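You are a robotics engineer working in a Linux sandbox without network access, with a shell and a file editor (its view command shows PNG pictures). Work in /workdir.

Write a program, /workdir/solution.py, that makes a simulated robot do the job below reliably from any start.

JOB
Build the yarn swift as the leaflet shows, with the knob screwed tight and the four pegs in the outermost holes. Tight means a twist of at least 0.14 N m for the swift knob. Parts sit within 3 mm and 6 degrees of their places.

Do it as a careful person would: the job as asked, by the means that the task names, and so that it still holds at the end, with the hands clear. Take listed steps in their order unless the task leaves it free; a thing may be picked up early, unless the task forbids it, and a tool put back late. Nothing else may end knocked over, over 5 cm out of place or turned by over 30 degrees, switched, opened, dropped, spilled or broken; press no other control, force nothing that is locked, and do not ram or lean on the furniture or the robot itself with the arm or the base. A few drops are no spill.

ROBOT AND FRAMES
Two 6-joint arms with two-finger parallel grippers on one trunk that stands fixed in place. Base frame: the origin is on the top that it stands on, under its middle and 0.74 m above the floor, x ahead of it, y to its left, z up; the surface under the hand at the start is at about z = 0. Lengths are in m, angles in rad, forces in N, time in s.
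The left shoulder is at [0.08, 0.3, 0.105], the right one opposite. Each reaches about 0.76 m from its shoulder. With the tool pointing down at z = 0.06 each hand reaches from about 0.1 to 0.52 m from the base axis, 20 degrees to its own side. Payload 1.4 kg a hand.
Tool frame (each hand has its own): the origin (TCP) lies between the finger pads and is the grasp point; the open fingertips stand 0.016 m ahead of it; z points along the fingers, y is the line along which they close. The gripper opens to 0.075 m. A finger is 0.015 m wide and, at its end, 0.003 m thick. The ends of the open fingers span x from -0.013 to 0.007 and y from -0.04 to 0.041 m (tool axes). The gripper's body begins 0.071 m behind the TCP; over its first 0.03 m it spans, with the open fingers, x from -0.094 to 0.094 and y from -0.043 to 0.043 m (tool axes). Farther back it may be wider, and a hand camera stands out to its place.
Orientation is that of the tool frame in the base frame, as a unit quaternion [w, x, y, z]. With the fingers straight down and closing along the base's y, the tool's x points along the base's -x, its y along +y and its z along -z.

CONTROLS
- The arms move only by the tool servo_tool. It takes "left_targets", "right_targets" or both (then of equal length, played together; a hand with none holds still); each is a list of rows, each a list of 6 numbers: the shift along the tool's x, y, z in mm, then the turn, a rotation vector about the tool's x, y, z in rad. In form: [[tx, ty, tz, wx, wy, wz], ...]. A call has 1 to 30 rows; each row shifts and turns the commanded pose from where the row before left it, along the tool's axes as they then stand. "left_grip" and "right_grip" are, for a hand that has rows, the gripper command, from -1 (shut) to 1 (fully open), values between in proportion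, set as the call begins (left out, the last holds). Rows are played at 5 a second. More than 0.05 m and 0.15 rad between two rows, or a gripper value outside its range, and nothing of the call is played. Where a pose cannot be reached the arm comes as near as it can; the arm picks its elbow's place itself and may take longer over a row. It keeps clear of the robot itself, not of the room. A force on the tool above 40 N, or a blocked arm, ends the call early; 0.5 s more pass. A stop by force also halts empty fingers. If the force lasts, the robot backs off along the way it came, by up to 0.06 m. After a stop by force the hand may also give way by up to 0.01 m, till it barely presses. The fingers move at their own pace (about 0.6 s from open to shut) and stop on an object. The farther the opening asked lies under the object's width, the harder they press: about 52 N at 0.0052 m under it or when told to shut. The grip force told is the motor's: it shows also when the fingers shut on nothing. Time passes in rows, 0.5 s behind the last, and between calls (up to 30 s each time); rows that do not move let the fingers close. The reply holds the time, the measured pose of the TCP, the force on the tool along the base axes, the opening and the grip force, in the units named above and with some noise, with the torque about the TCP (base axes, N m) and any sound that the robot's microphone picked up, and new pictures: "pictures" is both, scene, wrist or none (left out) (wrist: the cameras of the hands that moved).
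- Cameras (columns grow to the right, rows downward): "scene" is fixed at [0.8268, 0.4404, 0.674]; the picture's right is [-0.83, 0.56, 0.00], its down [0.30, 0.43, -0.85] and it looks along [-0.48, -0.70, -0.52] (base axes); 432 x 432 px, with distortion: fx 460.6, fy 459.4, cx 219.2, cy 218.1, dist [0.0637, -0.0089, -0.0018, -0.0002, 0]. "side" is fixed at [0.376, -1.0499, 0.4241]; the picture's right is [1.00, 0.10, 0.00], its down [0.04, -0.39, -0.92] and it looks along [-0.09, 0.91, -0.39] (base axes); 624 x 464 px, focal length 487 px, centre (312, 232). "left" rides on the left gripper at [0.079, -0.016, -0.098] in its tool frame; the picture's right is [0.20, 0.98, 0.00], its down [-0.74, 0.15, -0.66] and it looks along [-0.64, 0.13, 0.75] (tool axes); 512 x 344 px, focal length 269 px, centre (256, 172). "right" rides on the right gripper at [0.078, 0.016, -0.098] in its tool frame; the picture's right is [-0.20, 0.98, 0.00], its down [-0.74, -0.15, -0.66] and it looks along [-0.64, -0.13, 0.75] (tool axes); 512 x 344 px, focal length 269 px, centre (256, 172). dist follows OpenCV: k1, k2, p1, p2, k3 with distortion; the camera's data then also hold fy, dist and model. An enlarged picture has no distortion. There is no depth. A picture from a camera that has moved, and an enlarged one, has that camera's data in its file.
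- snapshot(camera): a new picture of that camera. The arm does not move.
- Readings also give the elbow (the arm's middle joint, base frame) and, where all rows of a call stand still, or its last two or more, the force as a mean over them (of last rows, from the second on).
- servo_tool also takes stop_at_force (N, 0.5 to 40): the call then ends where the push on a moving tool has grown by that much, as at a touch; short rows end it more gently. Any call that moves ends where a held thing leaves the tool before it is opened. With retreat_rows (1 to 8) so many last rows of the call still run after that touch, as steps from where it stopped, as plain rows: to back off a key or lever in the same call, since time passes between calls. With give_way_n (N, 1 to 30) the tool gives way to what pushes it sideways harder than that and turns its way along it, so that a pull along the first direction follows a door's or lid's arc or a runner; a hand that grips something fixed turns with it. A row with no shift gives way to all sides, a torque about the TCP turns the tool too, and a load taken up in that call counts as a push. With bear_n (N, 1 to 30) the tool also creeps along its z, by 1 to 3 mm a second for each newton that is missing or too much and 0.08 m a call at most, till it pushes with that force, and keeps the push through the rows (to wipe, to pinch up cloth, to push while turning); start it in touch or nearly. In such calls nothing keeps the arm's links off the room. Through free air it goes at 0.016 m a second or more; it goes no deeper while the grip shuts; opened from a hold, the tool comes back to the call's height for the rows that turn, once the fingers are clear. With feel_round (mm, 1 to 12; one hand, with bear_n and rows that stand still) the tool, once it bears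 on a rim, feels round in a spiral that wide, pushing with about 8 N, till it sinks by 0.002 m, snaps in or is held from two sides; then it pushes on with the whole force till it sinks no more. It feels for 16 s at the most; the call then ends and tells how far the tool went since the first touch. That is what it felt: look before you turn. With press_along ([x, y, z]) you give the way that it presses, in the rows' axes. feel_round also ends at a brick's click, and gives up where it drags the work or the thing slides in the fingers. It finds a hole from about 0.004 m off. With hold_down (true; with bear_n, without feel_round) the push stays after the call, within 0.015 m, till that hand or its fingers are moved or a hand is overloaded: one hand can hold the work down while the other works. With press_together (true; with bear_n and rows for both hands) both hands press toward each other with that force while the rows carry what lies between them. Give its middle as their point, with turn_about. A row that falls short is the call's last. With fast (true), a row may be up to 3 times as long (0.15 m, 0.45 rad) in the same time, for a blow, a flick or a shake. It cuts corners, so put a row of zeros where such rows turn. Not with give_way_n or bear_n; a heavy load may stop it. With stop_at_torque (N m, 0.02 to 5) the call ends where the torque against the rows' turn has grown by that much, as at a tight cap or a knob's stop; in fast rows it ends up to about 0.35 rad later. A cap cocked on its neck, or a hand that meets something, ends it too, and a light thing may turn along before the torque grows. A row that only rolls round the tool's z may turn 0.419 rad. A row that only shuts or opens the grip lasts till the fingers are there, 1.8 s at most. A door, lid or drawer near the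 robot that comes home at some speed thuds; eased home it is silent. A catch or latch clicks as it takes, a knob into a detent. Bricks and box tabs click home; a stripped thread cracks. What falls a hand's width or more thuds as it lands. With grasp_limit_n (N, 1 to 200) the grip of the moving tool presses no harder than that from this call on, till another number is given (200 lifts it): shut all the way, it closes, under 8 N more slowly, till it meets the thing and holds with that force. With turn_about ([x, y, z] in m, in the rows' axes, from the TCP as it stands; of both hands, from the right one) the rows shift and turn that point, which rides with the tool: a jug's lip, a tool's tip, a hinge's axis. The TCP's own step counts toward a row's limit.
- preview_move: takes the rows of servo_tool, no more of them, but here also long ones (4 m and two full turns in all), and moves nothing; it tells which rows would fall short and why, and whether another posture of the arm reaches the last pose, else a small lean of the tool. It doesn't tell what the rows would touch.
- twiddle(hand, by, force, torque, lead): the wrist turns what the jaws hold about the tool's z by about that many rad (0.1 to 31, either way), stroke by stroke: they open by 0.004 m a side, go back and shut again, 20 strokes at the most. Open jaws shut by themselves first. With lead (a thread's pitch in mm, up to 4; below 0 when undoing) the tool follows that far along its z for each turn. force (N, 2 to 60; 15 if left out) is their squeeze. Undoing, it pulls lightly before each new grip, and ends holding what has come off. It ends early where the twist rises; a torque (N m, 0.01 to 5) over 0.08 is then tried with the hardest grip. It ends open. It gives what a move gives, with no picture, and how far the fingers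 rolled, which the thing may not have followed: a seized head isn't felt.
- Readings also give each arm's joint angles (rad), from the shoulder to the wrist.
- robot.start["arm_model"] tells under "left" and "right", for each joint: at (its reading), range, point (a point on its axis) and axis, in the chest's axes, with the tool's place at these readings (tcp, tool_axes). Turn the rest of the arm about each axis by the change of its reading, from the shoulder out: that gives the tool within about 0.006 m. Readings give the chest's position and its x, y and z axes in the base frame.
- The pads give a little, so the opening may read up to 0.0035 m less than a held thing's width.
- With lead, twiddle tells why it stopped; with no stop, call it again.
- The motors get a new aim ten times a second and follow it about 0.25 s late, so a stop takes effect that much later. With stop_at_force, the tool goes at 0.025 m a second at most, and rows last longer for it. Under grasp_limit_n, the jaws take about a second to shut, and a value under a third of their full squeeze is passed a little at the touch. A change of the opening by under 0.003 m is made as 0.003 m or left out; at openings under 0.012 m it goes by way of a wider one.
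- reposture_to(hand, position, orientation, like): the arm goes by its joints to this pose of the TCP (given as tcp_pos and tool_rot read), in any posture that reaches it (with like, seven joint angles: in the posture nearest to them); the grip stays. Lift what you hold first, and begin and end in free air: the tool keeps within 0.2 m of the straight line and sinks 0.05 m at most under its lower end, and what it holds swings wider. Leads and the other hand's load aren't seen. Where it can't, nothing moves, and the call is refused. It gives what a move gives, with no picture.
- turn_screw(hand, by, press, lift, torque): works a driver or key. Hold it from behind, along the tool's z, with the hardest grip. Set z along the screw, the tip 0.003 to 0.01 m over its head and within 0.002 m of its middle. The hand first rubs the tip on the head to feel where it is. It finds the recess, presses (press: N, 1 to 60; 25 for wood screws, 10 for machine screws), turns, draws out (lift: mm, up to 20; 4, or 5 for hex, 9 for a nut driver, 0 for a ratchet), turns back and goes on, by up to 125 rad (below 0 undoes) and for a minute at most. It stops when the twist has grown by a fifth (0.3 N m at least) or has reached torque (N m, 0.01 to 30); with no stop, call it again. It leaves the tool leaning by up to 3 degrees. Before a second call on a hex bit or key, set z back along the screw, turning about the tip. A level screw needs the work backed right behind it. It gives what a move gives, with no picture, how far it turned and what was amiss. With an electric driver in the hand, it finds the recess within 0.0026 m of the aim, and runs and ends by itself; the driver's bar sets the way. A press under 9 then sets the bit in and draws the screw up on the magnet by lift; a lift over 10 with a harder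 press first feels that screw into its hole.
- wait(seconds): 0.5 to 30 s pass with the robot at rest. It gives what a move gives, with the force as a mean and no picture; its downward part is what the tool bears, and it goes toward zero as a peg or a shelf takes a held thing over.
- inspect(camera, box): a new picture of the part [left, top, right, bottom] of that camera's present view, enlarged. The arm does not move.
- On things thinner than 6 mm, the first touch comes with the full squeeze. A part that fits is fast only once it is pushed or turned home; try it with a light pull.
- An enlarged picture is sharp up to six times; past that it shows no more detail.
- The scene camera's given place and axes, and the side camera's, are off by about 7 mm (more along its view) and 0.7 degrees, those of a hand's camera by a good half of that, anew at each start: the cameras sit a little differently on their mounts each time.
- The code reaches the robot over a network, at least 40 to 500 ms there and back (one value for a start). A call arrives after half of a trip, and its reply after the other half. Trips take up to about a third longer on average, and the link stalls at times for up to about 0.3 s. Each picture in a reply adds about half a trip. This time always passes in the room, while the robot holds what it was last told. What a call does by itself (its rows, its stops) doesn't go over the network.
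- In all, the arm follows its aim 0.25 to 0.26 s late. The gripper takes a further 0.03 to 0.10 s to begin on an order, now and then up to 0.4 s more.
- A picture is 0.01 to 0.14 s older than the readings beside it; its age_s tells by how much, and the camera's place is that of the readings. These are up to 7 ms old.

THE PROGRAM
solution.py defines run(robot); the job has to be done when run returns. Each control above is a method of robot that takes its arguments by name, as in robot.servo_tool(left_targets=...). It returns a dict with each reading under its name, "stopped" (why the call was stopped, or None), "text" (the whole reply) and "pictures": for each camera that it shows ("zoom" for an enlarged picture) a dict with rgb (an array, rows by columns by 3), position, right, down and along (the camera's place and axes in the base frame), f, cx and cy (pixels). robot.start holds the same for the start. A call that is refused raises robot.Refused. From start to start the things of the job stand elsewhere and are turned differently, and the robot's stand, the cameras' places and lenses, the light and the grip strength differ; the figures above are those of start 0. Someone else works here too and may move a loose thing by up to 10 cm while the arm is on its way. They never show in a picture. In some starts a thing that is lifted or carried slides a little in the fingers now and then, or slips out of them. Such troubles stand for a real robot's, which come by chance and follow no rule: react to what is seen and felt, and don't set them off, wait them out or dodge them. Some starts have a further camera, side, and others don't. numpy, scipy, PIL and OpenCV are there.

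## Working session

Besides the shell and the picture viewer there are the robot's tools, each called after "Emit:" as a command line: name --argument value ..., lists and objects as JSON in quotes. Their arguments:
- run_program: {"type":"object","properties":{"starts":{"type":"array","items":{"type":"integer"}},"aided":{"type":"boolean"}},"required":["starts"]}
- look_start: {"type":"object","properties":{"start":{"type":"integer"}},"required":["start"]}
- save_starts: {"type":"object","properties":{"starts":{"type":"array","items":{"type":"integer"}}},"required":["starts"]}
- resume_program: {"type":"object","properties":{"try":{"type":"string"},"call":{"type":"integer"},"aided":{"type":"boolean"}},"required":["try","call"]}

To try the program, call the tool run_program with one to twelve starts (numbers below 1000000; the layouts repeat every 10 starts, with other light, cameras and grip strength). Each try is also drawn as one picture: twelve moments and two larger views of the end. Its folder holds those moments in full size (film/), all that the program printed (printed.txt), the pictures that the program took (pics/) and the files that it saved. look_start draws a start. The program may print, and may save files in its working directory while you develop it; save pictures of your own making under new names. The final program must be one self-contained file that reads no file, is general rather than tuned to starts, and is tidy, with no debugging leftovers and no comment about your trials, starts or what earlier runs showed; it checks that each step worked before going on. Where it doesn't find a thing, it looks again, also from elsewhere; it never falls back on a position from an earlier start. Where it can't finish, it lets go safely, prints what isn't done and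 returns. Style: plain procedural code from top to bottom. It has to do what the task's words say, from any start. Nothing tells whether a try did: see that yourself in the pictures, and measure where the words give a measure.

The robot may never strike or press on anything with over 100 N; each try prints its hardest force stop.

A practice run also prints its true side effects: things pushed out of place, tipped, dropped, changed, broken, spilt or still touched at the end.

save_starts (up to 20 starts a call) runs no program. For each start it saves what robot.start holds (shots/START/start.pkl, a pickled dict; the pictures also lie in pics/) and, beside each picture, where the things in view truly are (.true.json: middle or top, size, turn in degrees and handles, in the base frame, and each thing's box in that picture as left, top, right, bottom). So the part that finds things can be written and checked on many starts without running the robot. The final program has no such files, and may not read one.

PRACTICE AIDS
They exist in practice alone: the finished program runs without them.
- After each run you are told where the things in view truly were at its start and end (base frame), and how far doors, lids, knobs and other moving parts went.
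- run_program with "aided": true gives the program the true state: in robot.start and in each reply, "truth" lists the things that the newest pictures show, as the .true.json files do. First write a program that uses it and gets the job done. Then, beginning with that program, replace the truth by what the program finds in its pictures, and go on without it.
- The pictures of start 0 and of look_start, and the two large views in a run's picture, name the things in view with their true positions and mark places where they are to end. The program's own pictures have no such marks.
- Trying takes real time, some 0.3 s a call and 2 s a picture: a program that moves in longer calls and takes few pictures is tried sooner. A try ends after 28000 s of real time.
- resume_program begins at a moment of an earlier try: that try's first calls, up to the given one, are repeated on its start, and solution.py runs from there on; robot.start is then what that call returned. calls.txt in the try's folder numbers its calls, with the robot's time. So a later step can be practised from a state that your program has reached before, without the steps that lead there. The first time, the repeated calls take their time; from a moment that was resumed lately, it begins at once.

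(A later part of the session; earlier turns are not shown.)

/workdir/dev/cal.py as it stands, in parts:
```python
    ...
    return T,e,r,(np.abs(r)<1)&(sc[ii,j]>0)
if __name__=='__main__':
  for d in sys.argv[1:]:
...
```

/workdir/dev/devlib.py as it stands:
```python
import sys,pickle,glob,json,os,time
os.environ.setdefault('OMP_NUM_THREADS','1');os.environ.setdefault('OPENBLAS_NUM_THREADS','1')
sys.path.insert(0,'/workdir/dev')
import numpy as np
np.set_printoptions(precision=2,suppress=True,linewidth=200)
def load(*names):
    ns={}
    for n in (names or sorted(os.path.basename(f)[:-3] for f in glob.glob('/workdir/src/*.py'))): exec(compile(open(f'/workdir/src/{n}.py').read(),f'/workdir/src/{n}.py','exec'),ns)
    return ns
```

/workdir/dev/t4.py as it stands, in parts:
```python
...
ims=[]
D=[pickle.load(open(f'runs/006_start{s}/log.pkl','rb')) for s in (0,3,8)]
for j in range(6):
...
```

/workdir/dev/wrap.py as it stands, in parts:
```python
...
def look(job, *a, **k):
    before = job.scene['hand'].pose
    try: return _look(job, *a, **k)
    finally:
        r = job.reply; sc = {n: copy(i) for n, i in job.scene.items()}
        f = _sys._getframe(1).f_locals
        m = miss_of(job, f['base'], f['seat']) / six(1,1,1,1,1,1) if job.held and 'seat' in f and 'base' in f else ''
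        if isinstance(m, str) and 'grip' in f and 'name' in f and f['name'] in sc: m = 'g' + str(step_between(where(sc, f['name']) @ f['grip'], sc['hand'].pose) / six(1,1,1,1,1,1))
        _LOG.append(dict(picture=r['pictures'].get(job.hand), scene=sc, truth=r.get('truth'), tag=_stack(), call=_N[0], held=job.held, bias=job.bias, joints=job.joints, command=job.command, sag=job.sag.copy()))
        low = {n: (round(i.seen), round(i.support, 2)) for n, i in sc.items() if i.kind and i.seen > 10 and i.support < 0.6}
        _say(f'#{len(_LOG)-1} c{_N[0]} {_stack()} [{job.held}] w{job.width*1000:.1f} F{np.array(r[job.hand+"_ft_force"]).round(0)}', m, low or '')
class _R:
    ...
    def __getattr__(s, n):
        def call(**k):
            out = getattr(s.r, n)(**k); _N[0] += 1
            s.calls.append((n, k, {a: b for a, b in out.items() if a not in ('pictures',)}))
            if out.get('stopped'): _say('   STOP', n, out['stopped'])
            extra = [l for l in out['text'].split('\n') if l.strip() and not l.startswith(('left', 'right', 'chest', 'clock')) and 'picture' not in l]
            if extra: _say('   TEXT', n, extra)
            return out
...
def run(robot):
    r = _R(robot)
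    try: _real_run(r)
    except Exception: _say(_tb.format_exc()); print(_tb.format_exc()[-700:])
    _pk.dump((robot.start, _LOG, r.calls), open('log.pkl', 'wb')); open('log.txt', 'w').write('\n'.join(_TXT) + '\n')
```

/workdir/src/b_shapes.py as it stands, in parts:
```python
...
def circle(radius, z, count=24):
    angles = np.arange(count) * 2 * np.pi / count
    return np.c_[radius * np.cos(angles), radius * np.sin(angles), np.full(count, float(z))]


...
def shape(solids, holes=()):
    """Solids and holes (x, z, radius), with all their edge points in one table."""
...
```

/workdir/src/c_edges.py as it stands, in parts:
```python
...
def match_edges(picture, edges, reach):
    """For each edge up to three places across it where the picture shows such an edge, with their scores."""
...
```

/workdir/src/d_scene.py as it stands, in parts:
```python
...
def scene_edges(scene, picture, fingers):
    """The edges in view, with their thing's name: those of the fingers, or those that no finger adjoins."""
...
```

```bash
cd /workdir && cut -c1-260 runs/008_start1/log.txt | head -120
```

```text
#0 c19 pick<set_foot [None] w56.1 F[-1. -1.  2.] g[ -1.09   0.89 -34.17  -0.51  -0.23   0.19] {'foot': (153, np.float64(0.0)), 'cross foot': (18, np.float64(0.52))}
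#1 c21 pick<set_foot [None] w56.1 F[-1. -1.  2.] g[ -0.77   1.05 -18.81   0.01  -0.3   -0.16] {'foot': (166, np.float64(0.0))}
#2 c23 pick<set_foot [None] w56.1 F[1. 1. 2.] g[-0.74  0.67  0.8  -0.11 -0.34 -0.32] {'foot': (186, np.float64(0.0))}
#3 c25 pick<set_foot [None] w0.0 F[-0.  1.  1.] g[ 0.26  0.84  0.93 -0.12 -0.18 -0.32] {'foot': (127, np.float64(0.01))}
#4 c27 pick<set_foot [foot] w0.0 F[ 2. -0. -3.] g[ 0.26  0.84  0.93 -0.12 -0.18 -0.32] {'foot': (127, np.float64(0.01))}
#5 c29 carry_to<set_foot [foot] w0.0 F[-0. -1.  2.] [ 1.21  0.66 16.9   0.16 -0.16  0.44] {'foot': (127, np.float64(0.01))}
#6 c34 set_foot [foot] w0.0 F[-1. -0.  3.]  {'foot': (127, np.float64(0.01))}
#7 c37 let_go<set_foot [None] w14.1 F[-1. -0. -3.]  {'foot': (133, np.float64(0.01))}
#8 c40 pick<thread_on [None] w55.4 F[-0.  1.  3.] g[ -0.54   0.87 -38.05  -0.18   0.02  -0.47] 
#9 c44 pick<thread_on [None] w55.4 F[-1.  2. -0.] g[ -0.13  -0.54 -18.73   0.1   -0.22   0.24] 
#10 c50 pick<thread_on [None] w55.4 F[ 1. -1. -0.] g[ 0.68 -0.19  2.55 -0.27  0.15 -0.05] 
#11 c52 pick<thread_on [None] w35.5 F[ 0. -1.  0.] g[ 0.67 -0.02  2.51 -0.27  0.11  0.04] 
#12 c54 pick<thread_on [cross foot] w35.5 F[ 0. -1. -4.] g[ 0.4  -0.18  2.97 -0.32 -0.08 -0.03] 
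#13 c56 carry_to<thread_on [cross foot] w35.5 F[ 4. -1.  1.] [ 1.71  4.15 74.89 -0.42 -1.08  0.17] {'foot': (17, np.float64(0.02))}
#14 c62 line_up<push_in<thread_on [cross foot] w35.5 F[ 3.  1. -1.] [ 0.46  0.19 63.78 -0.05 -0.06  0.26] {'foot': (26, np.float64(0.02)), 'cross foot': (94, np.float64(0.55))}
#15 c64 push_in<thread_on [cross foot] w35.5 F[-1.  0.  1.] [ 0.55 -1.   55.44 -0.05 -0.24 -0.2 ] {'foot': (27, np.float64(0.02)), 'cross foot': (94, np.float64(0.55))}
#16 c67 thread_on [cross foot] w35.5 F[0. 2. 6.] [-3.54 -1.29 18.23 -0.22  1.02  0.07] {'foot': (87, np.float64(0.01)), 'cross foot': (77, np.float64(0.35))}
#17 c69 thread_on [cross foot] w35.5 F[ 2.  1. 19.] [-4.07 -1.19  9.9  -0.35  0.95  0.3 ] {'foot': (80, np.float64(0.01)), 'cross foot': (77, np.float64(0.02))}
#18 c72 let_go<thread_on [None] w49.3 F[ 0.  0. -2.]  {'foot': (101, np.float64(0.01)), 'cross foot': (50, np.float64(0.42))}
#19 c76 pick<thread_on [None] w64.5 F[0. 1. 1.] g[ -1.62  -3.72 -27.46  -0.59  -0.25   0.34] 
#20 c81 pick<thread_on [None] w64.5 F[ 2. -4. -0.] g[  0.13  -0.99 -11.25  -0.06   0.3   -0.14] {'spacer': (192, np.float64(0.59))}
#21 c87 pick<thread_on [None] w64.5 F[ 1. -1. -1.] g[ 0.58 -0.1   0.35  0.18  0.15 -0.01] {'spacer': (175, np.float64(0.53))}
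#22 c89 pick<thread_on [None] w42.0 F[-1. -1.  0.] g[-0.06 -0.5   0.63  0.26  0.09  0.07] {'spacer': (111, np.float64(0.3))}
#23 c91 pick<thread_on [spacer] w42.0 F[ 1.  1. -3.] g[-0.47 -0.55  0.79  0.27  0.27  0.06] {'spacer': (111, np.float64(0.17))}
#24 c94 carry_to<thread_on [spacer] w41.2 F[ 3. -0.  1.] [ 0.44  0.69 57.56 -1.31  0.02  0.57] {'foot': (73, np.float64(0.0)), 'cross foot': (39, np.float64(0.44)), 'spacer': (110, np.float64(0.42))}
#25 c98 line_up<push_in<thread_on [spacer] w41.2 F[ 2. -0. -1.] [ 0.13 -0.32 43.02  0.1   0.55  0.09] {'foot': (59, np.float64(0.01)), 'cross foot': (40, np.float64(0.39)), 'spacer': (128, np.float64(0.36))}
#26 c100 push_in<thread_on [spacer] w41.2 F[3. 1. 2.] [ 0.99 -1.   34.18 -0.07  0.21  0.22] {'foot': (34, np.float64(0.02)), 'cross foot': (41, np.float64(0.39)), 'spacer': (132, np.float64(0.35))}
#27 c102 thread_on [spacer] w41.2 F[ 1.  2. 20.] [-1.84 -0.44 15.58  0.11 -0.83  0.17] {'foot': (23, np.float64(0.01)), 'cross foot': (44, np.float64(0.04)), 'spacer': (138, np.float64(0.41))}
#28 c105 let_go<thread_on [None] w55.0 F[ 0.  1. -3.]  {'foot': (27, np.float64(0.02)), 'cross foot': (73, np.float64(0.34)), 'spacer': (271, np.float64(0.01))}
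#29 c109 pick<thread_on [None] w50.2 F[1. 1. 1.] g[ -4.51   1.14 -32.81  -0.82   0.26  -0.19] {'cross foot': (23, np.float64(0.03)), 'spacer': (17, np.float64(0.03))}
#30 c114 pick<thread_on [None] w50.2 F[-0.  0. -2.] g[ -0.81   0.19 -17.6    0.11   0.04   0.59] {'foot': (13, np.float64(0.0))}
#31 c119 pick<thread_on [None] w50.2 F[-4.  2. -1.] g[-0.17 -0.18 -1.15  0.13 -0.02  0.45] 
#32 c121 pick<thread_on [None] w29.4 F[-5.  2. -0.] g[-0.27  0.   -1.27  0.14  0.06  0.51] 
#33 c123 pick<thread_on [lower arm] w29.4 F[ 1.  0. -4.] g[-0.3  -0.04 -1.25  0.12  0.09  0.54] {'foot': (26, np.float64(0.0)), 'cross foot': (24, np.float64(0.07)), 'spacer': (18, np.float64(0.03))}
#34 c125 carry_to<thread_on [lower arm] w29.4 F[ 3. -2.  2.] [ 1.39  0.18 41.21  0.35 -0.75 -0.77] {'cross foot': (84, np.float64(0.02)), 'spacer': (18, np.float64(0.08))}
#35 c131 line_up<push_in<thread_on [lower arm] w29.4 F[-1. -1. -4.] [-1.   -2.03 30.22 -0.16 -0.42 -0.39] {'cross foot': (95, np.float64(0.02)), 'spacer': (45, np.float64(0.08))}
#36 c137 line_up<push_in<thread_on [lower arm] w29.4 F[ 2. -2. -1.] [-1.1  -0.1  30.9   0.05  0.19  0.01] {'cross foot': (95, np.float64(0.02)), 'spacer': (30, np.float64(0.09))}
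#37 c139 line_up<push_in<thread_on [lower arm] w29.4 F[-3.  0. -4.] [-0.5  -0.39 30.86 -0.25  0.01 -0.37] {'cross foot': (95, np.float64(0.02)), 'spacer': (30, np.float64(0.1))}
#38 c142 line_up<push_in<thread_on [lower arm] w29.4 F[-2.  0. -2.] [ 0.37 -0.23 30.69 -0.12 -0.2   0.17] {'cross foot': (96, np.float64(0.02)), 'spacer': (29, np.float64(0.1))}
#39 c144 push_in<thread_on [lower arm] w29.4 F[0. 0. 1.] [ 1.69  0.71 22.19  0.21 -0.7   0.14] {'cross foot': (102, np.float64(0.02)), 'spacer': (21, np.float64(0.12))}
#40 c146 thread_on [lower arm] w29.4 F[ 3. -2. 16.] [ 1.28  0.58 13.1   0.94  1.81 -0.58] {'upper arm': (37, np.float64(0.6)), 'cross foot': (106, np.float64(0.02)), 'spacer': (23, np.float64(0.06))}
#41 c149 let_go<thread_on [None] w43.5 F[ 0. -0. -2.]  {'lower arm': (190, np.float64(0.09)), 'cross foot': (104, np.float64(0.02)), 'spacer': (41, np.float64(0.03))}
#42 c152 pick<thread_on [None] w49.3 F[-0. -1.  2.] g[  0.76   1.03 -37.77  -0.47   0.12  -0.16] {'lower arm': (17, np.float64(0.14)), 'foot': (41, np.float64(0.01))}
#43 c156 pick<thread_on [None] w49.3 F[-2.  0. -2.] g[  1.29   0.07 -17.51  -0.02   0.19  -0.51] {'lower arm': (18, np.float64(0.14)), 'foot': (49, np.float64(0.04))}
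#44 c159 pick<thread_on [None] w49.3 F[0. 1. 2.] g[-0.03  0.73 -0.39 -0.35  0.05  0.02] {'foot': (57, np.float64(0.01))}
#45 c161 pick<thread_on [None] w29.4 F[0. 1. 4.] g[ 0.08 -0.06 -0.48 -0.41  0.06 -0.07] {'foot': (54, np.float64(0.01))}
#46 c163 pick<thread_on [upper arm] w29.4 F[-0.  1. -3.] g[-0.01 -0.07 -0.43 -0.4   0.13 -0.08] {'lower arm': (21, np.float64(0.12)), 'foot': (50, np.float64(0.01))}
   TEXT servo_tool ['the right upper arm leant on something, up to 14 N']
   TEXT servo_tool ['the right upper arm leant on something, up to 14 N']
#47 c166 carry_to<thread_on [upper arm] w41.8 F[ 5. 12.  2.] [ 51.35  23.2   41.02   3.39 -10.65 -18.4 ] {'lower arm': (55, np.float64(0.03)), 'upper arm': (74, np.float64(0.02)), 'rack': (14, np.float64(0.28))}
   STOP servo_tool stopped in row 5 (right hand): the held thing left the tool; the commanded pose is now the measured one
   TEXT servo_tool ['the right upper arm leant on something, up to 16 N', 'stopped in row 5 (right hand): the held thing left the tool; the commanded pose is now the measured one']
Traceback (most recent call last):
  File "solution.py", line 1148, in run
    try: _real_run(r)
         ~~~~~~~~~^^^
  File "solution.py", line 1100, in run
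    thread_on(job, 'upper arm', 'lower arm', flat(0, 0, 0, np.pi / 2), 18 * MM, six(0.3, 0.3, 1, 0.3, 0.3, 1))
    ~~~~~~~~~^^^^^^^^^^^^^^^^^^^^^^^^^^^^^^^^^^^^^^^^^^^^^^^^^^^^^^^^^^^^^^^^^^^^^^^^^^^^^^^^^^^^^^^^^^^^^^^^^
  File "solution.py", line 1060, in thread_on
    push_in(job, base, seat, mouth, 7 * MM)
    ~~~~~~~^^^^^^^^^^^^^^^^^^^^^^^^^^^^^^^^
  File "solution.py", line 984, in push_in
    line_up(job, base, seat, mouth + 2.5 * MM, 0.5 * MM)
    ~~~~~~~^^^^^^^^^^^^^^^^^^^^^^^^^^^^^^^^^^^^^^^^^^^^^
  File "solution.py", line 962, in line_up
    creep(job, hand_over(job, base, seat, height), job.scene[job.held].pose[:3, 3], 0.8 * tolerance)
    ~~~~~^^^^^^^^^^^^^^^^^^^^^^^^^^^^^^^^^^^^^^^^^^^^^^^^^^^^^^^^^^^^^^^^^^^^^^^^^^^^^^^^^^^^^^^^^^^
  File "solution.py", line 911, in creep
    go_straight(job, goal)
    ~~~~~~~~~~~^^^^^^^^^^^
  File "solution.py", line 573, in go_straight
    follow(job, path, **options)
    ~~~~~~^^^^^^^^^^^^^^^^^^^^^^
  File "solution.py", line 543, in follow
    play(job, commands, **options)
    ~~~~^^^^^^^^^^^^^^^^^^^^^^^^^^
  File "solution.py", line 530, in play
    raise Setback('the move was stopped: ' + str(job.reply['stopped']))
<run_path>.Setback: the move was stopped: stopped in row 5 (right hand): the held thing left the tool; the commanded pose is now the measured one
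```

View /workdir/runs/008_start1/film.png

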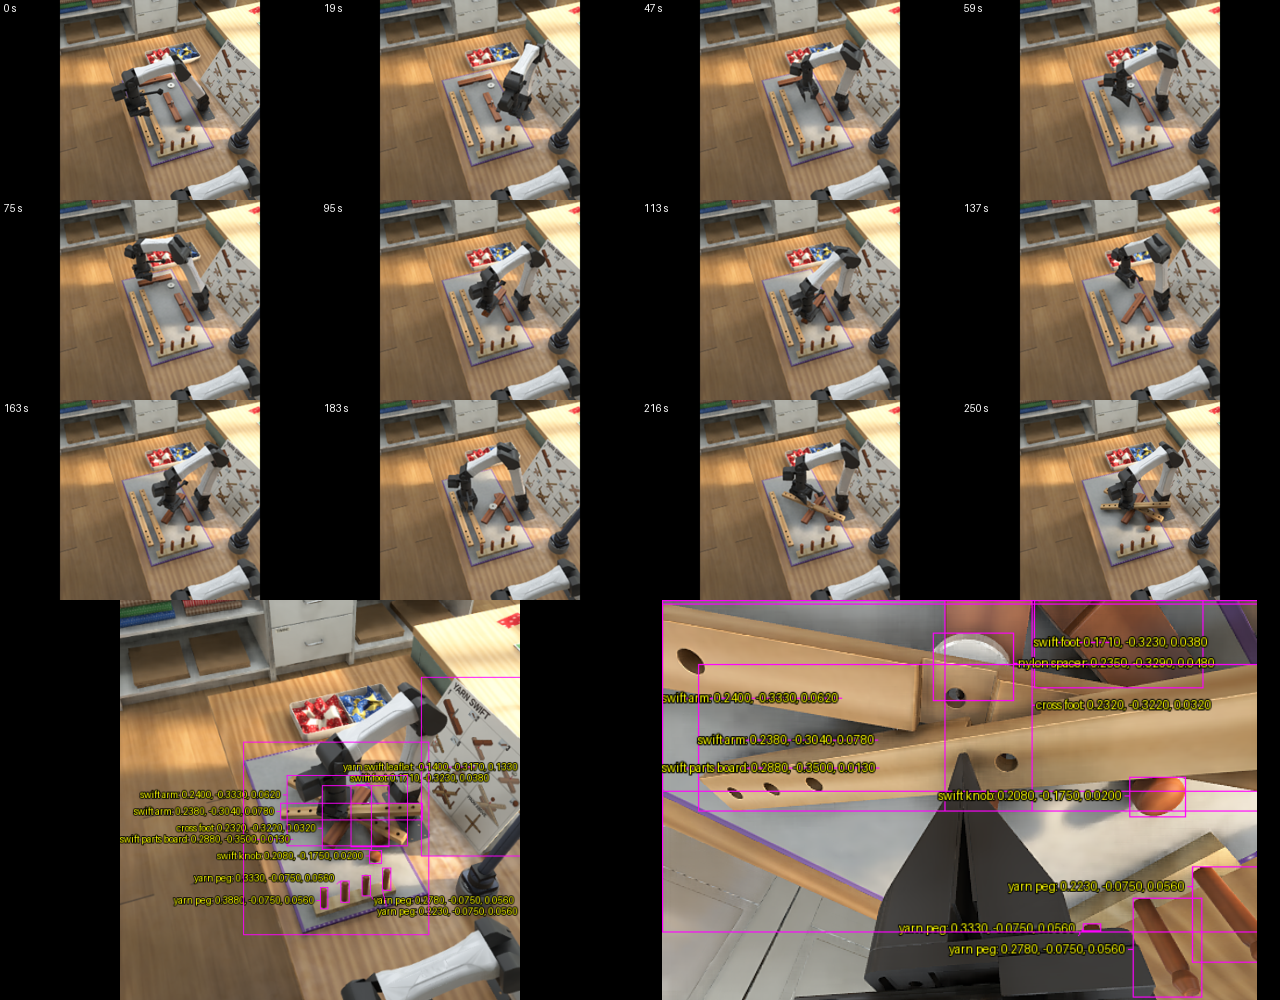

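Emit:
run_program --starts '[0]' --aided true

```text
start 0: the program ran to its end; ended at 299 s after 208 calls; force stops 1, the hardest at 40 N; side effects: none; picture: runs/009_start0/film.png
truly, at the start (base frame, m): swift foot middle [0.233, -0.35, 0.038], turned 90.0 degrees; cross foot middle [0.258, -0.59, 0.018], turned -180.0 degrees; nylon spacer middle [0.178, -0.515, 0.014], turned -90.0 degrees; swift arm middle [0.363, -0.335, 0.017], turned 90.0 degrees; swift arm middle [0.426, -0.335, 0.017], turned 90.0 degrees; yarn peg middle [0.388, -0.075, 0.056], turned -90.0 degrees; yarn peg middle [0.333, -0.075, 0.056], turned -90.0 degrees; yarn peg middle [0.278, -0.075, 0.056], turned -90.0 degrees; yarn peg middle [0.223, -0.075, 0.056], turned -90.0 degrees; swift knob middle [0.208, -0.175, 0.02], turned -90.0 degrees; swift parts board middle [0.288, -0.35, 0.013], turned 90.0 degrees
truly, at the end (base frame, m): swift foot middle [0.233, -0.319, 0.038], turned 130.0 degrees; cross foot middle [0.233, -0.32, 0.018], turned -139.0 degrees; nylon spacer middle [0.234, -0.319, 0.034], turned -79.0 degrees; swift arm middle [0.234, -0.32, 0.049], turned 132.0 degrees; swift arm middle [0.258, -0.258, 0.036], turned 135.0 degrees; yarn peg middle [0.388, -0.075, 0.056], turned -90.0 degrees; yarn peg middle [0.333, -0.075, 0.056], turned -90.0 degrees; yarn peg middle [0.278, -0.075, 0.056], turned -90.0 degrees; yarn peg middle [0.223, -0.075, 0.056], turned -90.0 degrees; swift knob middle [0.217, -0.163, 0.02], turned -76.0 degrees; swift parts board middle [0.288, -0.35, 0.013], turned 90.0 degrees; yarn swift leaflet middle [-0.141, -0.308, 0.133], turned 95.0 degrees
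3], 0.8 * tolerance)
    ~~~~~^^^^^^^^^^^^^^^^^^^^^^^^^^^^^^^^^^^^^^^^^^^^^^^^^^^^^^^^^^^^^^^^^^^^^^^^^^^^^^^^^^^^^^^^^^^
  File "solution.py", line 911, in creep
    go_straight(job, goal)
    ~~~~~~~~~~~^^^^^^^^^^^
  File "solution.py", line 573, in go_straight
    follow(job, path, **options)
    ~~~~~~^^^^^^^^^^^^^^^^^^^^^^
  File "solution.py", line 543, in follow
    play(job, commands, **options)
    ~~~~^^^^^^^^^^^^^^^^^^^^^^^^^^
  File "solution.py", line 530, in play
    raise Setback('the move was stopped: ' + str(job.reply['stopped']))
<run_path>.Setback: the move was stopped: stopped in row 5 (right hand): the held thing left the tool; the commanded pose is now the measured one
```

```bash
cd /workdir && sed -i 's/round(i.support, 2))/round(float(i.support), 2))/; s/print(_tb.format_exc()\[-700:\])/print(_tb.format_exc()[-200:])/' dev/wrap.py && sed 's/np.float64//g' runs/009_start0/log.txt | cut -c1-220 | head -75
```

```text
#0 c19 pick<set_foot [None] w56.0 F[-1. -1.  2.] g[ -1.19   0.97 -32.99  -0.78  -0.03   0.9 ] {'cross foot': (10, (0.23))}
#1 c21 pick<set_foot [None] w56.0 F[-0. -1.  1.] g[ -1.12   1.29 -20.23  -0.26  -0.51   0.26] 
#2 c24 pick<set_foot [None] w56.0 F[-3.  0. -1.] g[-0.22  0.18  1.15  0.16 -0.3   0.08] 
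#3 c26 pick<set_foot [None] w35.5 F[-4.  1. -0.] g[-0.08  0.04  1.01  0.22 -0.3   0.12] 
#4 c28 pick<set_foot [foot] w35.5 F[-1. -0. -5.] g[-0.25  0.02  1.09  0.17 -0.27  0.09] 
#5 c30 carry_to<set_foot [foot] w35.5 F[-1. -2.  0.] [ 1.05  0.92 15.8  -0.06 -0.83 -0.27] 
#6 c35 set_foot [foot] w35.5 F[ 1. -1.  2.]  
#7 c38 let_go<set_foot [None] w49.5 F[-0.  0. -3.]  
#8 c41 pick<thread_on [None] w55.5 F[0. 1. 2.] g[ -0.37  -0.6  -36.49   0.2   -0.16  -0.38] 
#9 c46 pick<thread_on [None] w55.5 F[-3.  6. -2.] g[ -0.09  -0.53 -21.28  -0.09   0.04  -0.1 ] 
#10 c52 pick<thread_on [None] w55.5 F[-2.  1. -2.] g[-0.76 -0.97  0.4   0.15 -0.31 -0.12] 
#11 c54 pick<thread_on [None] w35.4 F[-1.  0. -1.] g[-0.89  0.1   0.13  0.09 -0.27 -0.3 ] 
#12 c56 pick<thread_on [cross foot] w35.4 F[-1.  0. -3.] g[-1.31 -0.1   0.64 -0.02 -0.51 -0.41] 
#13 c58 carry_to<thread_on [cross foot] w35.4 F[ 3. -1.  0.] [ 2.15  0.5  76.7  -0.67 -0.77  0.24] 
#14 c63 line_up<push_in<thread_on [cross foot] w35.4 F[-1.  1. -3.] [ 0.76 -0.03 63.16 -0.08 -0.18  0.37] 
#15 c65 line_up<push_in<thread_on [cross foot] w35.4 F[-2.  0. -2.] [ 0.3  -0.53 63.46 -0.04 -0.13  0.21] 
#16 c68 line_up<push_in<thread_on [cross foot] w35.4 F[3. 1. 0.] [-0.2  -0.55 63.51 -0.11  0.09 -0.2 ] 
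#17 c73 line_up<push_in<thread_on [cross foot] w35.4 F[-2.  1. -1.] [-0.24 -0.31 62.68  0.03 -0.12 -0.23] 
#18 c75 push_in<thread_on [cross foot] w35.4 F[-0.  0.  1.] [ 0.06 -0.61 53.93 -0.2  -0.59 -0.16] 
#19 c78 thread_on [cross foot] w35.5 F[-1.  4. 22.] [-3.74 -0.24 24.48 -1.19  0.79 -0.02] {'upper arm': (25, (0.43)), 'cross foot': (71, (0.03))}
#20 c80 thread_on [cross foot] w35.4 F[-3.  4. 38.] [-3.94  0.06 21.6  -1.17  0.74 -0.36] {'upper arm': (18, (0.58)), 'cross foot': (73, (0.11))}
   STOP servo_tool stopped in row 1 (right hand): the force on the tool passed its limit at 40 N (the readings are from after the stop); the commanded pose is now the measured one
   TEXT servo_tool ['stops so far: 1, the hardest at 40 N', 'stopped in row 1 (right hand): the force on the tool passed its limit at 40 N (the readings are from after the stop); the commanded pose is now the measured on
   TEXT servo_tool ['stops so far: 1, the hardest at 40 N']
   TEXT servo_tool ['stops so far: 1, the hardest at 40 N']
#21 c83 let_go<thread_on [None] w49.4 F[ 0. -0. -2.]  {'upper arm': (12, (0.4))}
   TEXT servo_tool ['stops so far: 1, the hardest at 40 N']
   TEXT servo_tool ['stops so far: 1, the hardest at 40 N']
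   TEXT servo_tool ['stops so far: 1, the hardest at 40 N']
   TEXT servo_tool ['stops so far: 1, the hardest at 40 N']
#22 c87 pick<thread_on [None] w64.4 F[2. 0. 1.] g[  1.81  -2.95 -22.19  -0.43   0.81   0.13] 
   TEXT servo_tool ['stops so far: 1, the hardest at 40 N']
   TEXT servo_tool ['stops so far: 1, the hardest at 40 N']
   TEXT servo_tool ['stops so far: 1, the hardest at 40 N']
#23 c90 pick<thread_on [None] w64.4 F[-3.  2.  0.] g[ -0.81  -1.46 -12.5    0.17  -0.48   0.71] 
   TEXT servo_tool ['stops so far: 1, the hardest at 40 N']
   TEXT servo_tool ['stops so far: 1, the hardest at 40 N']
   TEXT servo_tool ['stops so far: 1, the hardest at 40 N']
   TEXT servo_tool ['stops so far: 1, the hardest at 40 N']
   TEXT servo_tool ['stops so far: 1, the hardest at 40 N']
   TEXT servo_tool ['stops so far: 1, the hardest at 40 N']
#24 c96 pick<thread_on [None] w64.4 F[-0. -2.  1.] g[0.09 0.82 0.46 0.04 0.18 0.24] 
   TEXT servo_tool ['stops so far: 1, the hardest at 40 N']
   TEXT servo_tool ['stops so far: 1, the hardest at 40 N']
#25 c98 pick<thread_on [None] w41.9 F[ 0. -3.  1.] g[-0.22  0.26  0.71  0.08  0.11  0.09] {'spacer': (107, (0.5))}
   TEXT servo_tool ['stops so far: 1, the hardest at 40 N']
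   TEXT servo_tool ['stops so far: 1, the hardest at 40 N']
#26 c100 pick<thread_on [spacer] w41.9 F[ 0. -1. -3.] g[-0.2   0.1   0.44  0.04  0.07  0.08] {'spacer': (107, (0.24))}
   TEXT servo_tool ['stops so far: 1, the hardest at 40 N']
   TEXT servo_tool ['stops so far: 1, the hardest at 40 N']
#27 c102 carry_to<thread_on [spacer] w41.9 F[ 1. -2.  1.] [ 0.76 -1.01 57.02  0.34  0.13 -0.23] {'spacer': (118, (0.39))}
   TEXT servo_tool ['stops so far: 1, the hardest at 40 N']
   TEXT servo_tool ['stops so far: 1, the hardest at 40 N']
   TEXT servo_tool ['stops so far: 1, the hardest at 40 N']
   TEXT servo_tool ['stops so far: 1, the hardest at 40 N']
   TEXT servo_tool ['stops so far: 1, the hardest at 40 N']
   TEXT servo_tool ['stops so far: 1, the hardest at 40 N']
#28 c108 line_up<push_in<thread_on [spacer] w41.9 F[-4.  0. -2.] [-1.22  1.02 42.19  0.06  0.06  0.29] {'spacer': (135, (0.45))}
   TEXT servo_tool ['stops so far: 1, the hardest at 40 N']
   TEXT servo_tool ['stops so far: 1, the hardest at 40 N']
   TEXT servo_tool ['stops so far: 1, the hardest at 40 N']
   TEXT servo_tool ['stops so far: 1, the hardest at 40 N']
   TEXT servo_tool ['stops so far: 1, the hardest at 40 N']
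   TEXT servo_tool ['stops so far: 1, the hardest at 40 N']
#29 c114 line_up<push_in<thread_on [spacer] w41.9 F[-0. -0.  1.] [-0.13  0.07 42.89  0.07  0.1  -0.1 ] {'spacer': (134, (0.48))}
   TEXT servo_tool ['stops so far: 1, the hardest at 40 N']
   TEXT servo_tool ['stops so far: 1, the hardest at 40 N']
#30 c116 push_in<thread_on [spacer] w41.9 F[-1. -1.  2.] [-0.14  0.82 34.6   0.06 -0.18  0.17] {'spacer': (141, (0.5))}
   TEXT servo_tool ['stops so far: 1, the hardest at 40 N']
   TEXT servo_tool ['stops so far: 1, the hardest at 40 N']
#31 c118 thread_on [spacer] w41.9 F[1. 0. 6.] [-0.37  0.56  1.45  0.04 -0.27  0.25] 
   TEXT servo_tool ['stops so far: 1, the hardest at 40 N']
   TEXT servo_tool ['stops so far: 1, the hardest at 40 N']
   TEXT servo_tool ['stops so far: 1, the hardest at 40 N']
#32 c121 let_go<thread_on [None] w55.9 F[ 0.  1. -3.]  
```

View /workdir/runs/009_start0/film.png

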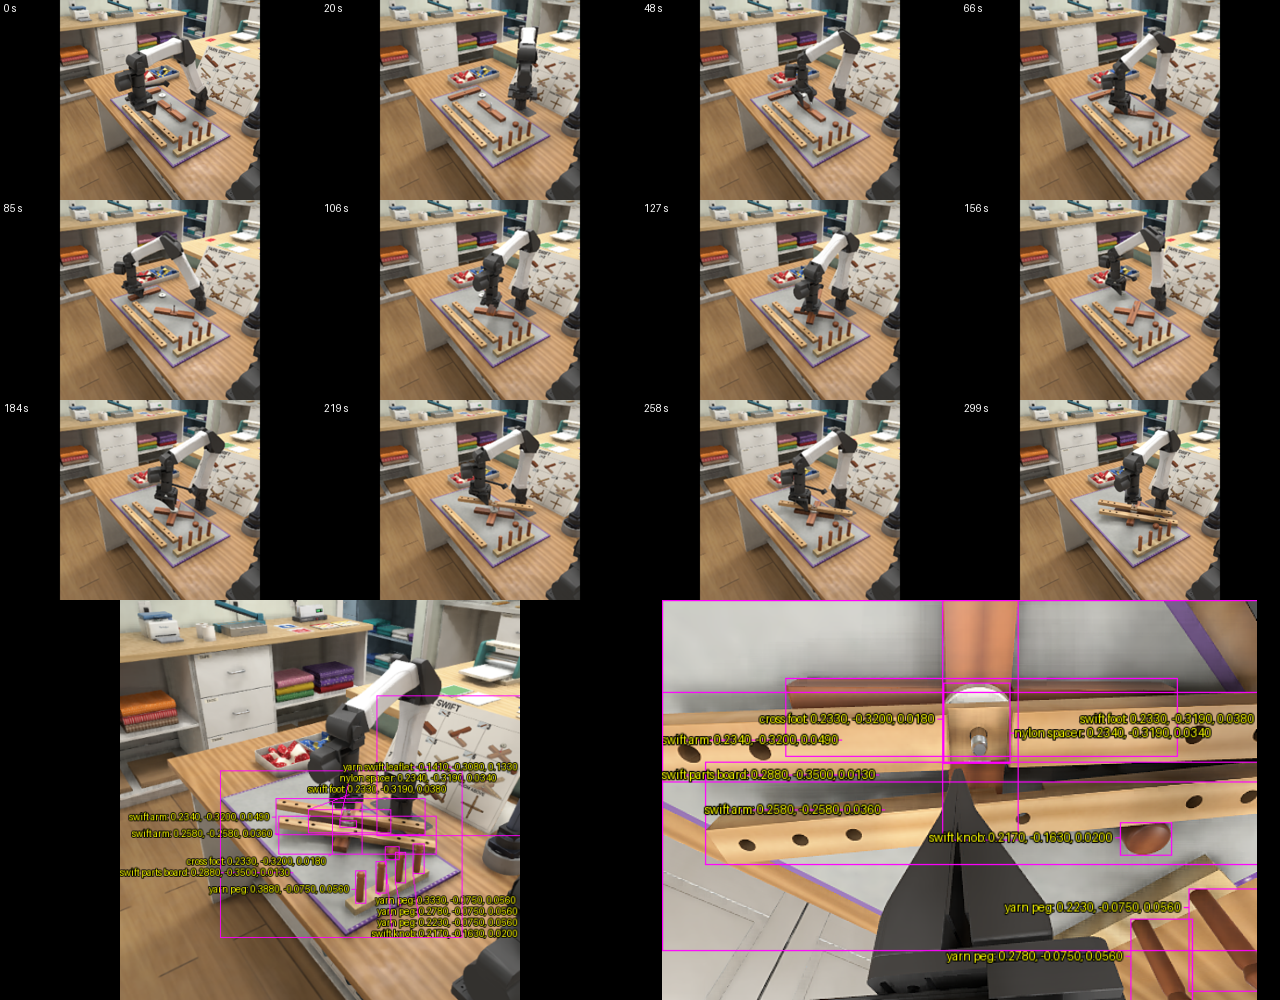

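```bash
cd /workdir && sed -i "s/('left', 'right', 'chest', 'clock'))/('left', 'right', 'chest', 'clock', 'stops so', 'stopped in'))/" dev/wrap.py && sed 's/np.float64//g' runs/009_start0/log.txt | grep -v "TEXT servo_tool \['stops so far: 1, the hardest at 40 N'\]" | cut -c1-220 | sed -n '36,62p'
cat > dev/ov.py <<'EOF'
"""python dev/ov.py rundir out.png scale i j k ... : overlays of logged looks"""
import sys, pickle, numpy as np, cv2
sys.path.insert(0,'/workdir/dev')
from devlib import load
G=load(); globals().update(G)
def overlay(L, scale=2, crop=None):
    pic, sc = L['picture'], L['scene']
    im = cv2.resize(pic['rgb'], None, fx=scale, fy=scale, interpolation=cv2.INTER_CUBIC)[..., ::-1].copy()
    e = scene_edges(sc, pic, False)
    if len(e['name']):
        off, s = match_edges(pic, e, 3)
        met = ((np.abs(off) < 1.3) & (s > 0)).any(1)
        for p, m in zip(e['pixel'], met):
            cv2.circle(im, tuple(np.rint((p + .5) * scale - .5).astype(int).tolist()), 1, (0,255,0) if m else (0,0,255), -1)
    if crop: im = im[int(crop[1]*scale):int(crop[3]*scale), int(crop[0]*scale):int(crop[2]*scale)].copy()
    return im
if __name__ == '__main__':
    st, LOG, calls = pickle.load(open(sys.argv[1] + '/log.pkl', 'rb'))
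    scale = float(sys.argv[3]); ims = []; crop=None
    for a in sys.argv[4:]:
        if ',' in a: crop=[int(v) for v in a.split(',')]; continue
        im = overlay(LOG[int(a)], scale, crop); cv2.putText(im, f"#{a} {LOG[int(a)]['tag']}", (4, 14), 0, .45, (255,255,0), 1); ims.append(im)
    cols = max(1, min(len(ims), 1600 // ims[0].shape[1]))
    while len(ims) % cols: ims.append(np.zeros_like(ims[0]))
    cv2.imwrite(sys.argv[2], np.vstack([np.hstack(ims[i:i+cols]) for i in range(0, len(ims), cols)]))
EOF
python dev/ov.py runs/009_start0 /tmp/o.png 1.5 17 18 19 21
```

```text
#33 c124 pick<thread_on [None] w49.9 F[0. 1. 2.] g[  0.94   1.78 -34.46  -0.62   0.16   0.5 ] 
#34 c126 pick<thread_on [None] w49.9 F[-0.  1.  2.] g[ -0.4    0.55 -18.52  -0.15   0.01   0.29] {'foot': (12, (0.53)), 'spacer': (10, (0.16))}
#35 c129 pick<thread_on [None] w49.9 F[-1.  1.  1.] g[-0.25 -0.03  0.19 -0.01  0.07 -0.1 ] 
#36 c131 pick<thread_on [None] w29.6 F[0. 1. 2.] g[-0.12 -0.06  0.13  0.06  0.15 -0.07] 
#37 c133 pick<thread_on [lower arm] w29.6 F[ 1. -1. -4.] g[-0.17 -0.11  0.25 -0.02  0.09 -0.09] {'spacer': (17, (0.42))}
#38 c135 carry_to<thread_on [lower arm] w29.6 F[ 1. -2.  0.] [ 3.18 -2.7  43.58  0.62 -1.28 -0.25] 
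#39 c141 line_up<push_in<thread_on [lower arm] w29.6 F[ 4. -1. -1.] [-0.23  0.41 29.63  0.21 -0.31  0.86] 
#40 c147 line_up<push_in<thread_on [lower arm] w29.6 F[-0.  0. -4.] [-0.98 -0.25 30.46 -0.13 -0.05  0.22] 
#41 c153 line_up<push_in<thread_on [lower arm] w29.6 F[ 0. -1. -0.] [ 0.39 -1.07 31.38 -0.08 -0.17 -0.25] 
#42 c159 line_up<push_in<thread_on [lower arm] w29.6 F[ 2. -2. -0.] [-1.57 -0.39 31.04 -0.08  0.32  0.02] 
#43 c162 line_up<push_in<thread_on [lower arm] w29.6 F[-1. -0. -4.] [-0.34 -0.49 31.39 -0.08  0.01  0.05] {'lower arm': (202, (0.6))}
#44 c168 line_up<push_in<thread_on [lower arm] w29.6 F[-3.  0. -2.] [-0.97  0.3  31.02  0.3  -0.14  0.03] 
#45 c173 line_up<push_in<thread_on [lower arm] w29.6 F[ 4. -1. -0.] [-0.29  0.79 29.9  -0.06 -0.05  0.04] 
#46 c179 line_up<push_in<thread_on [lower arm] w29.6 F[ 0.  0. -1.] [-0.31 -0.11 31.24  0.03 -0.07  0.05] {'lower arm': (202, (0.59))}
#47 c181 push_in<thread_on [lower arm] w29.6 F[-0.  0.  0.] [-0.17  0.06 22.9  -0.04 -0.14 -0.21] 
#48 c183 thread_on [lower arm] w29.6 F[1. 0. 3.] [ 1.33 -0.17 -1.55  0.24  0.78  0.57] {'lower arm': (155, (0.51)), 'spacer': (34, (0.58))}
#49 c186 let_go<thread_on [None] w43.6 F[-1. -0. -3.]  
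#50 c189 pick<thread_on [None] w49.7 F[-1. -0.  2.] g[  0.84   1.03 -35.2   -0.24  -0.11   0.4 ] {'foot': (44, (0.54))}
#51 c195 pick<thread_on [None] w49.7 F[1. 0. 0.] g[  1.33  -1.9  -16.96   0.76   0.24  -0.05] {'foot': (44, (0.55))}
#52 c200 pick<thread_on [None] w49.7 F[-2.  2. -2.] g[ 0.07 -0.6  -0.78  0.39  0.01 -0.02] {'foot': (55, (0.55))}
#53 c202 pick<thread_on [None] w29.5 F[-1.  0. -0.] g[-0.05 -0.07 -0.85  0.39 -0.01 -0.06] {'foot': (55, (0.54))}
#54 c204 pick<thread_on [upper arm] w29.5 F[ 0.  1. -4.] g[-0.34 -0.12 -0.63  0.38 -0.02 -0.04] {'foot': (48, (0.54))}
   TEXT servo_tool ['the right upper arm leant on something, up to 14 N', 'stops so far: 1, the hardest at 40 N']
   TEXT servo_tool ['the right upper arm leant on something, up to 13 N', 'stops so far: 1, the hardest at 40 N']
#55 c207 carry_to<thread_on [upper arm] w41.7 F[ 4. 11.  2.] [ 50.68  20.61  40.32   3.4  -12.42 -15.96] {'upper arm': (61, (0.03))}
   STOP servo_tool stopped in row 5 (right hand): the held thing left the tool; the commanded pose is now the measured one
   TEXT servo_tool ['the right upper arm leant on something, up to 15 N', 'stops so far: 1, the hardest at 40 N', 'stopped in row 5 (right hand): the held thing left the tool; the commanded pose is now the measured one']
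```

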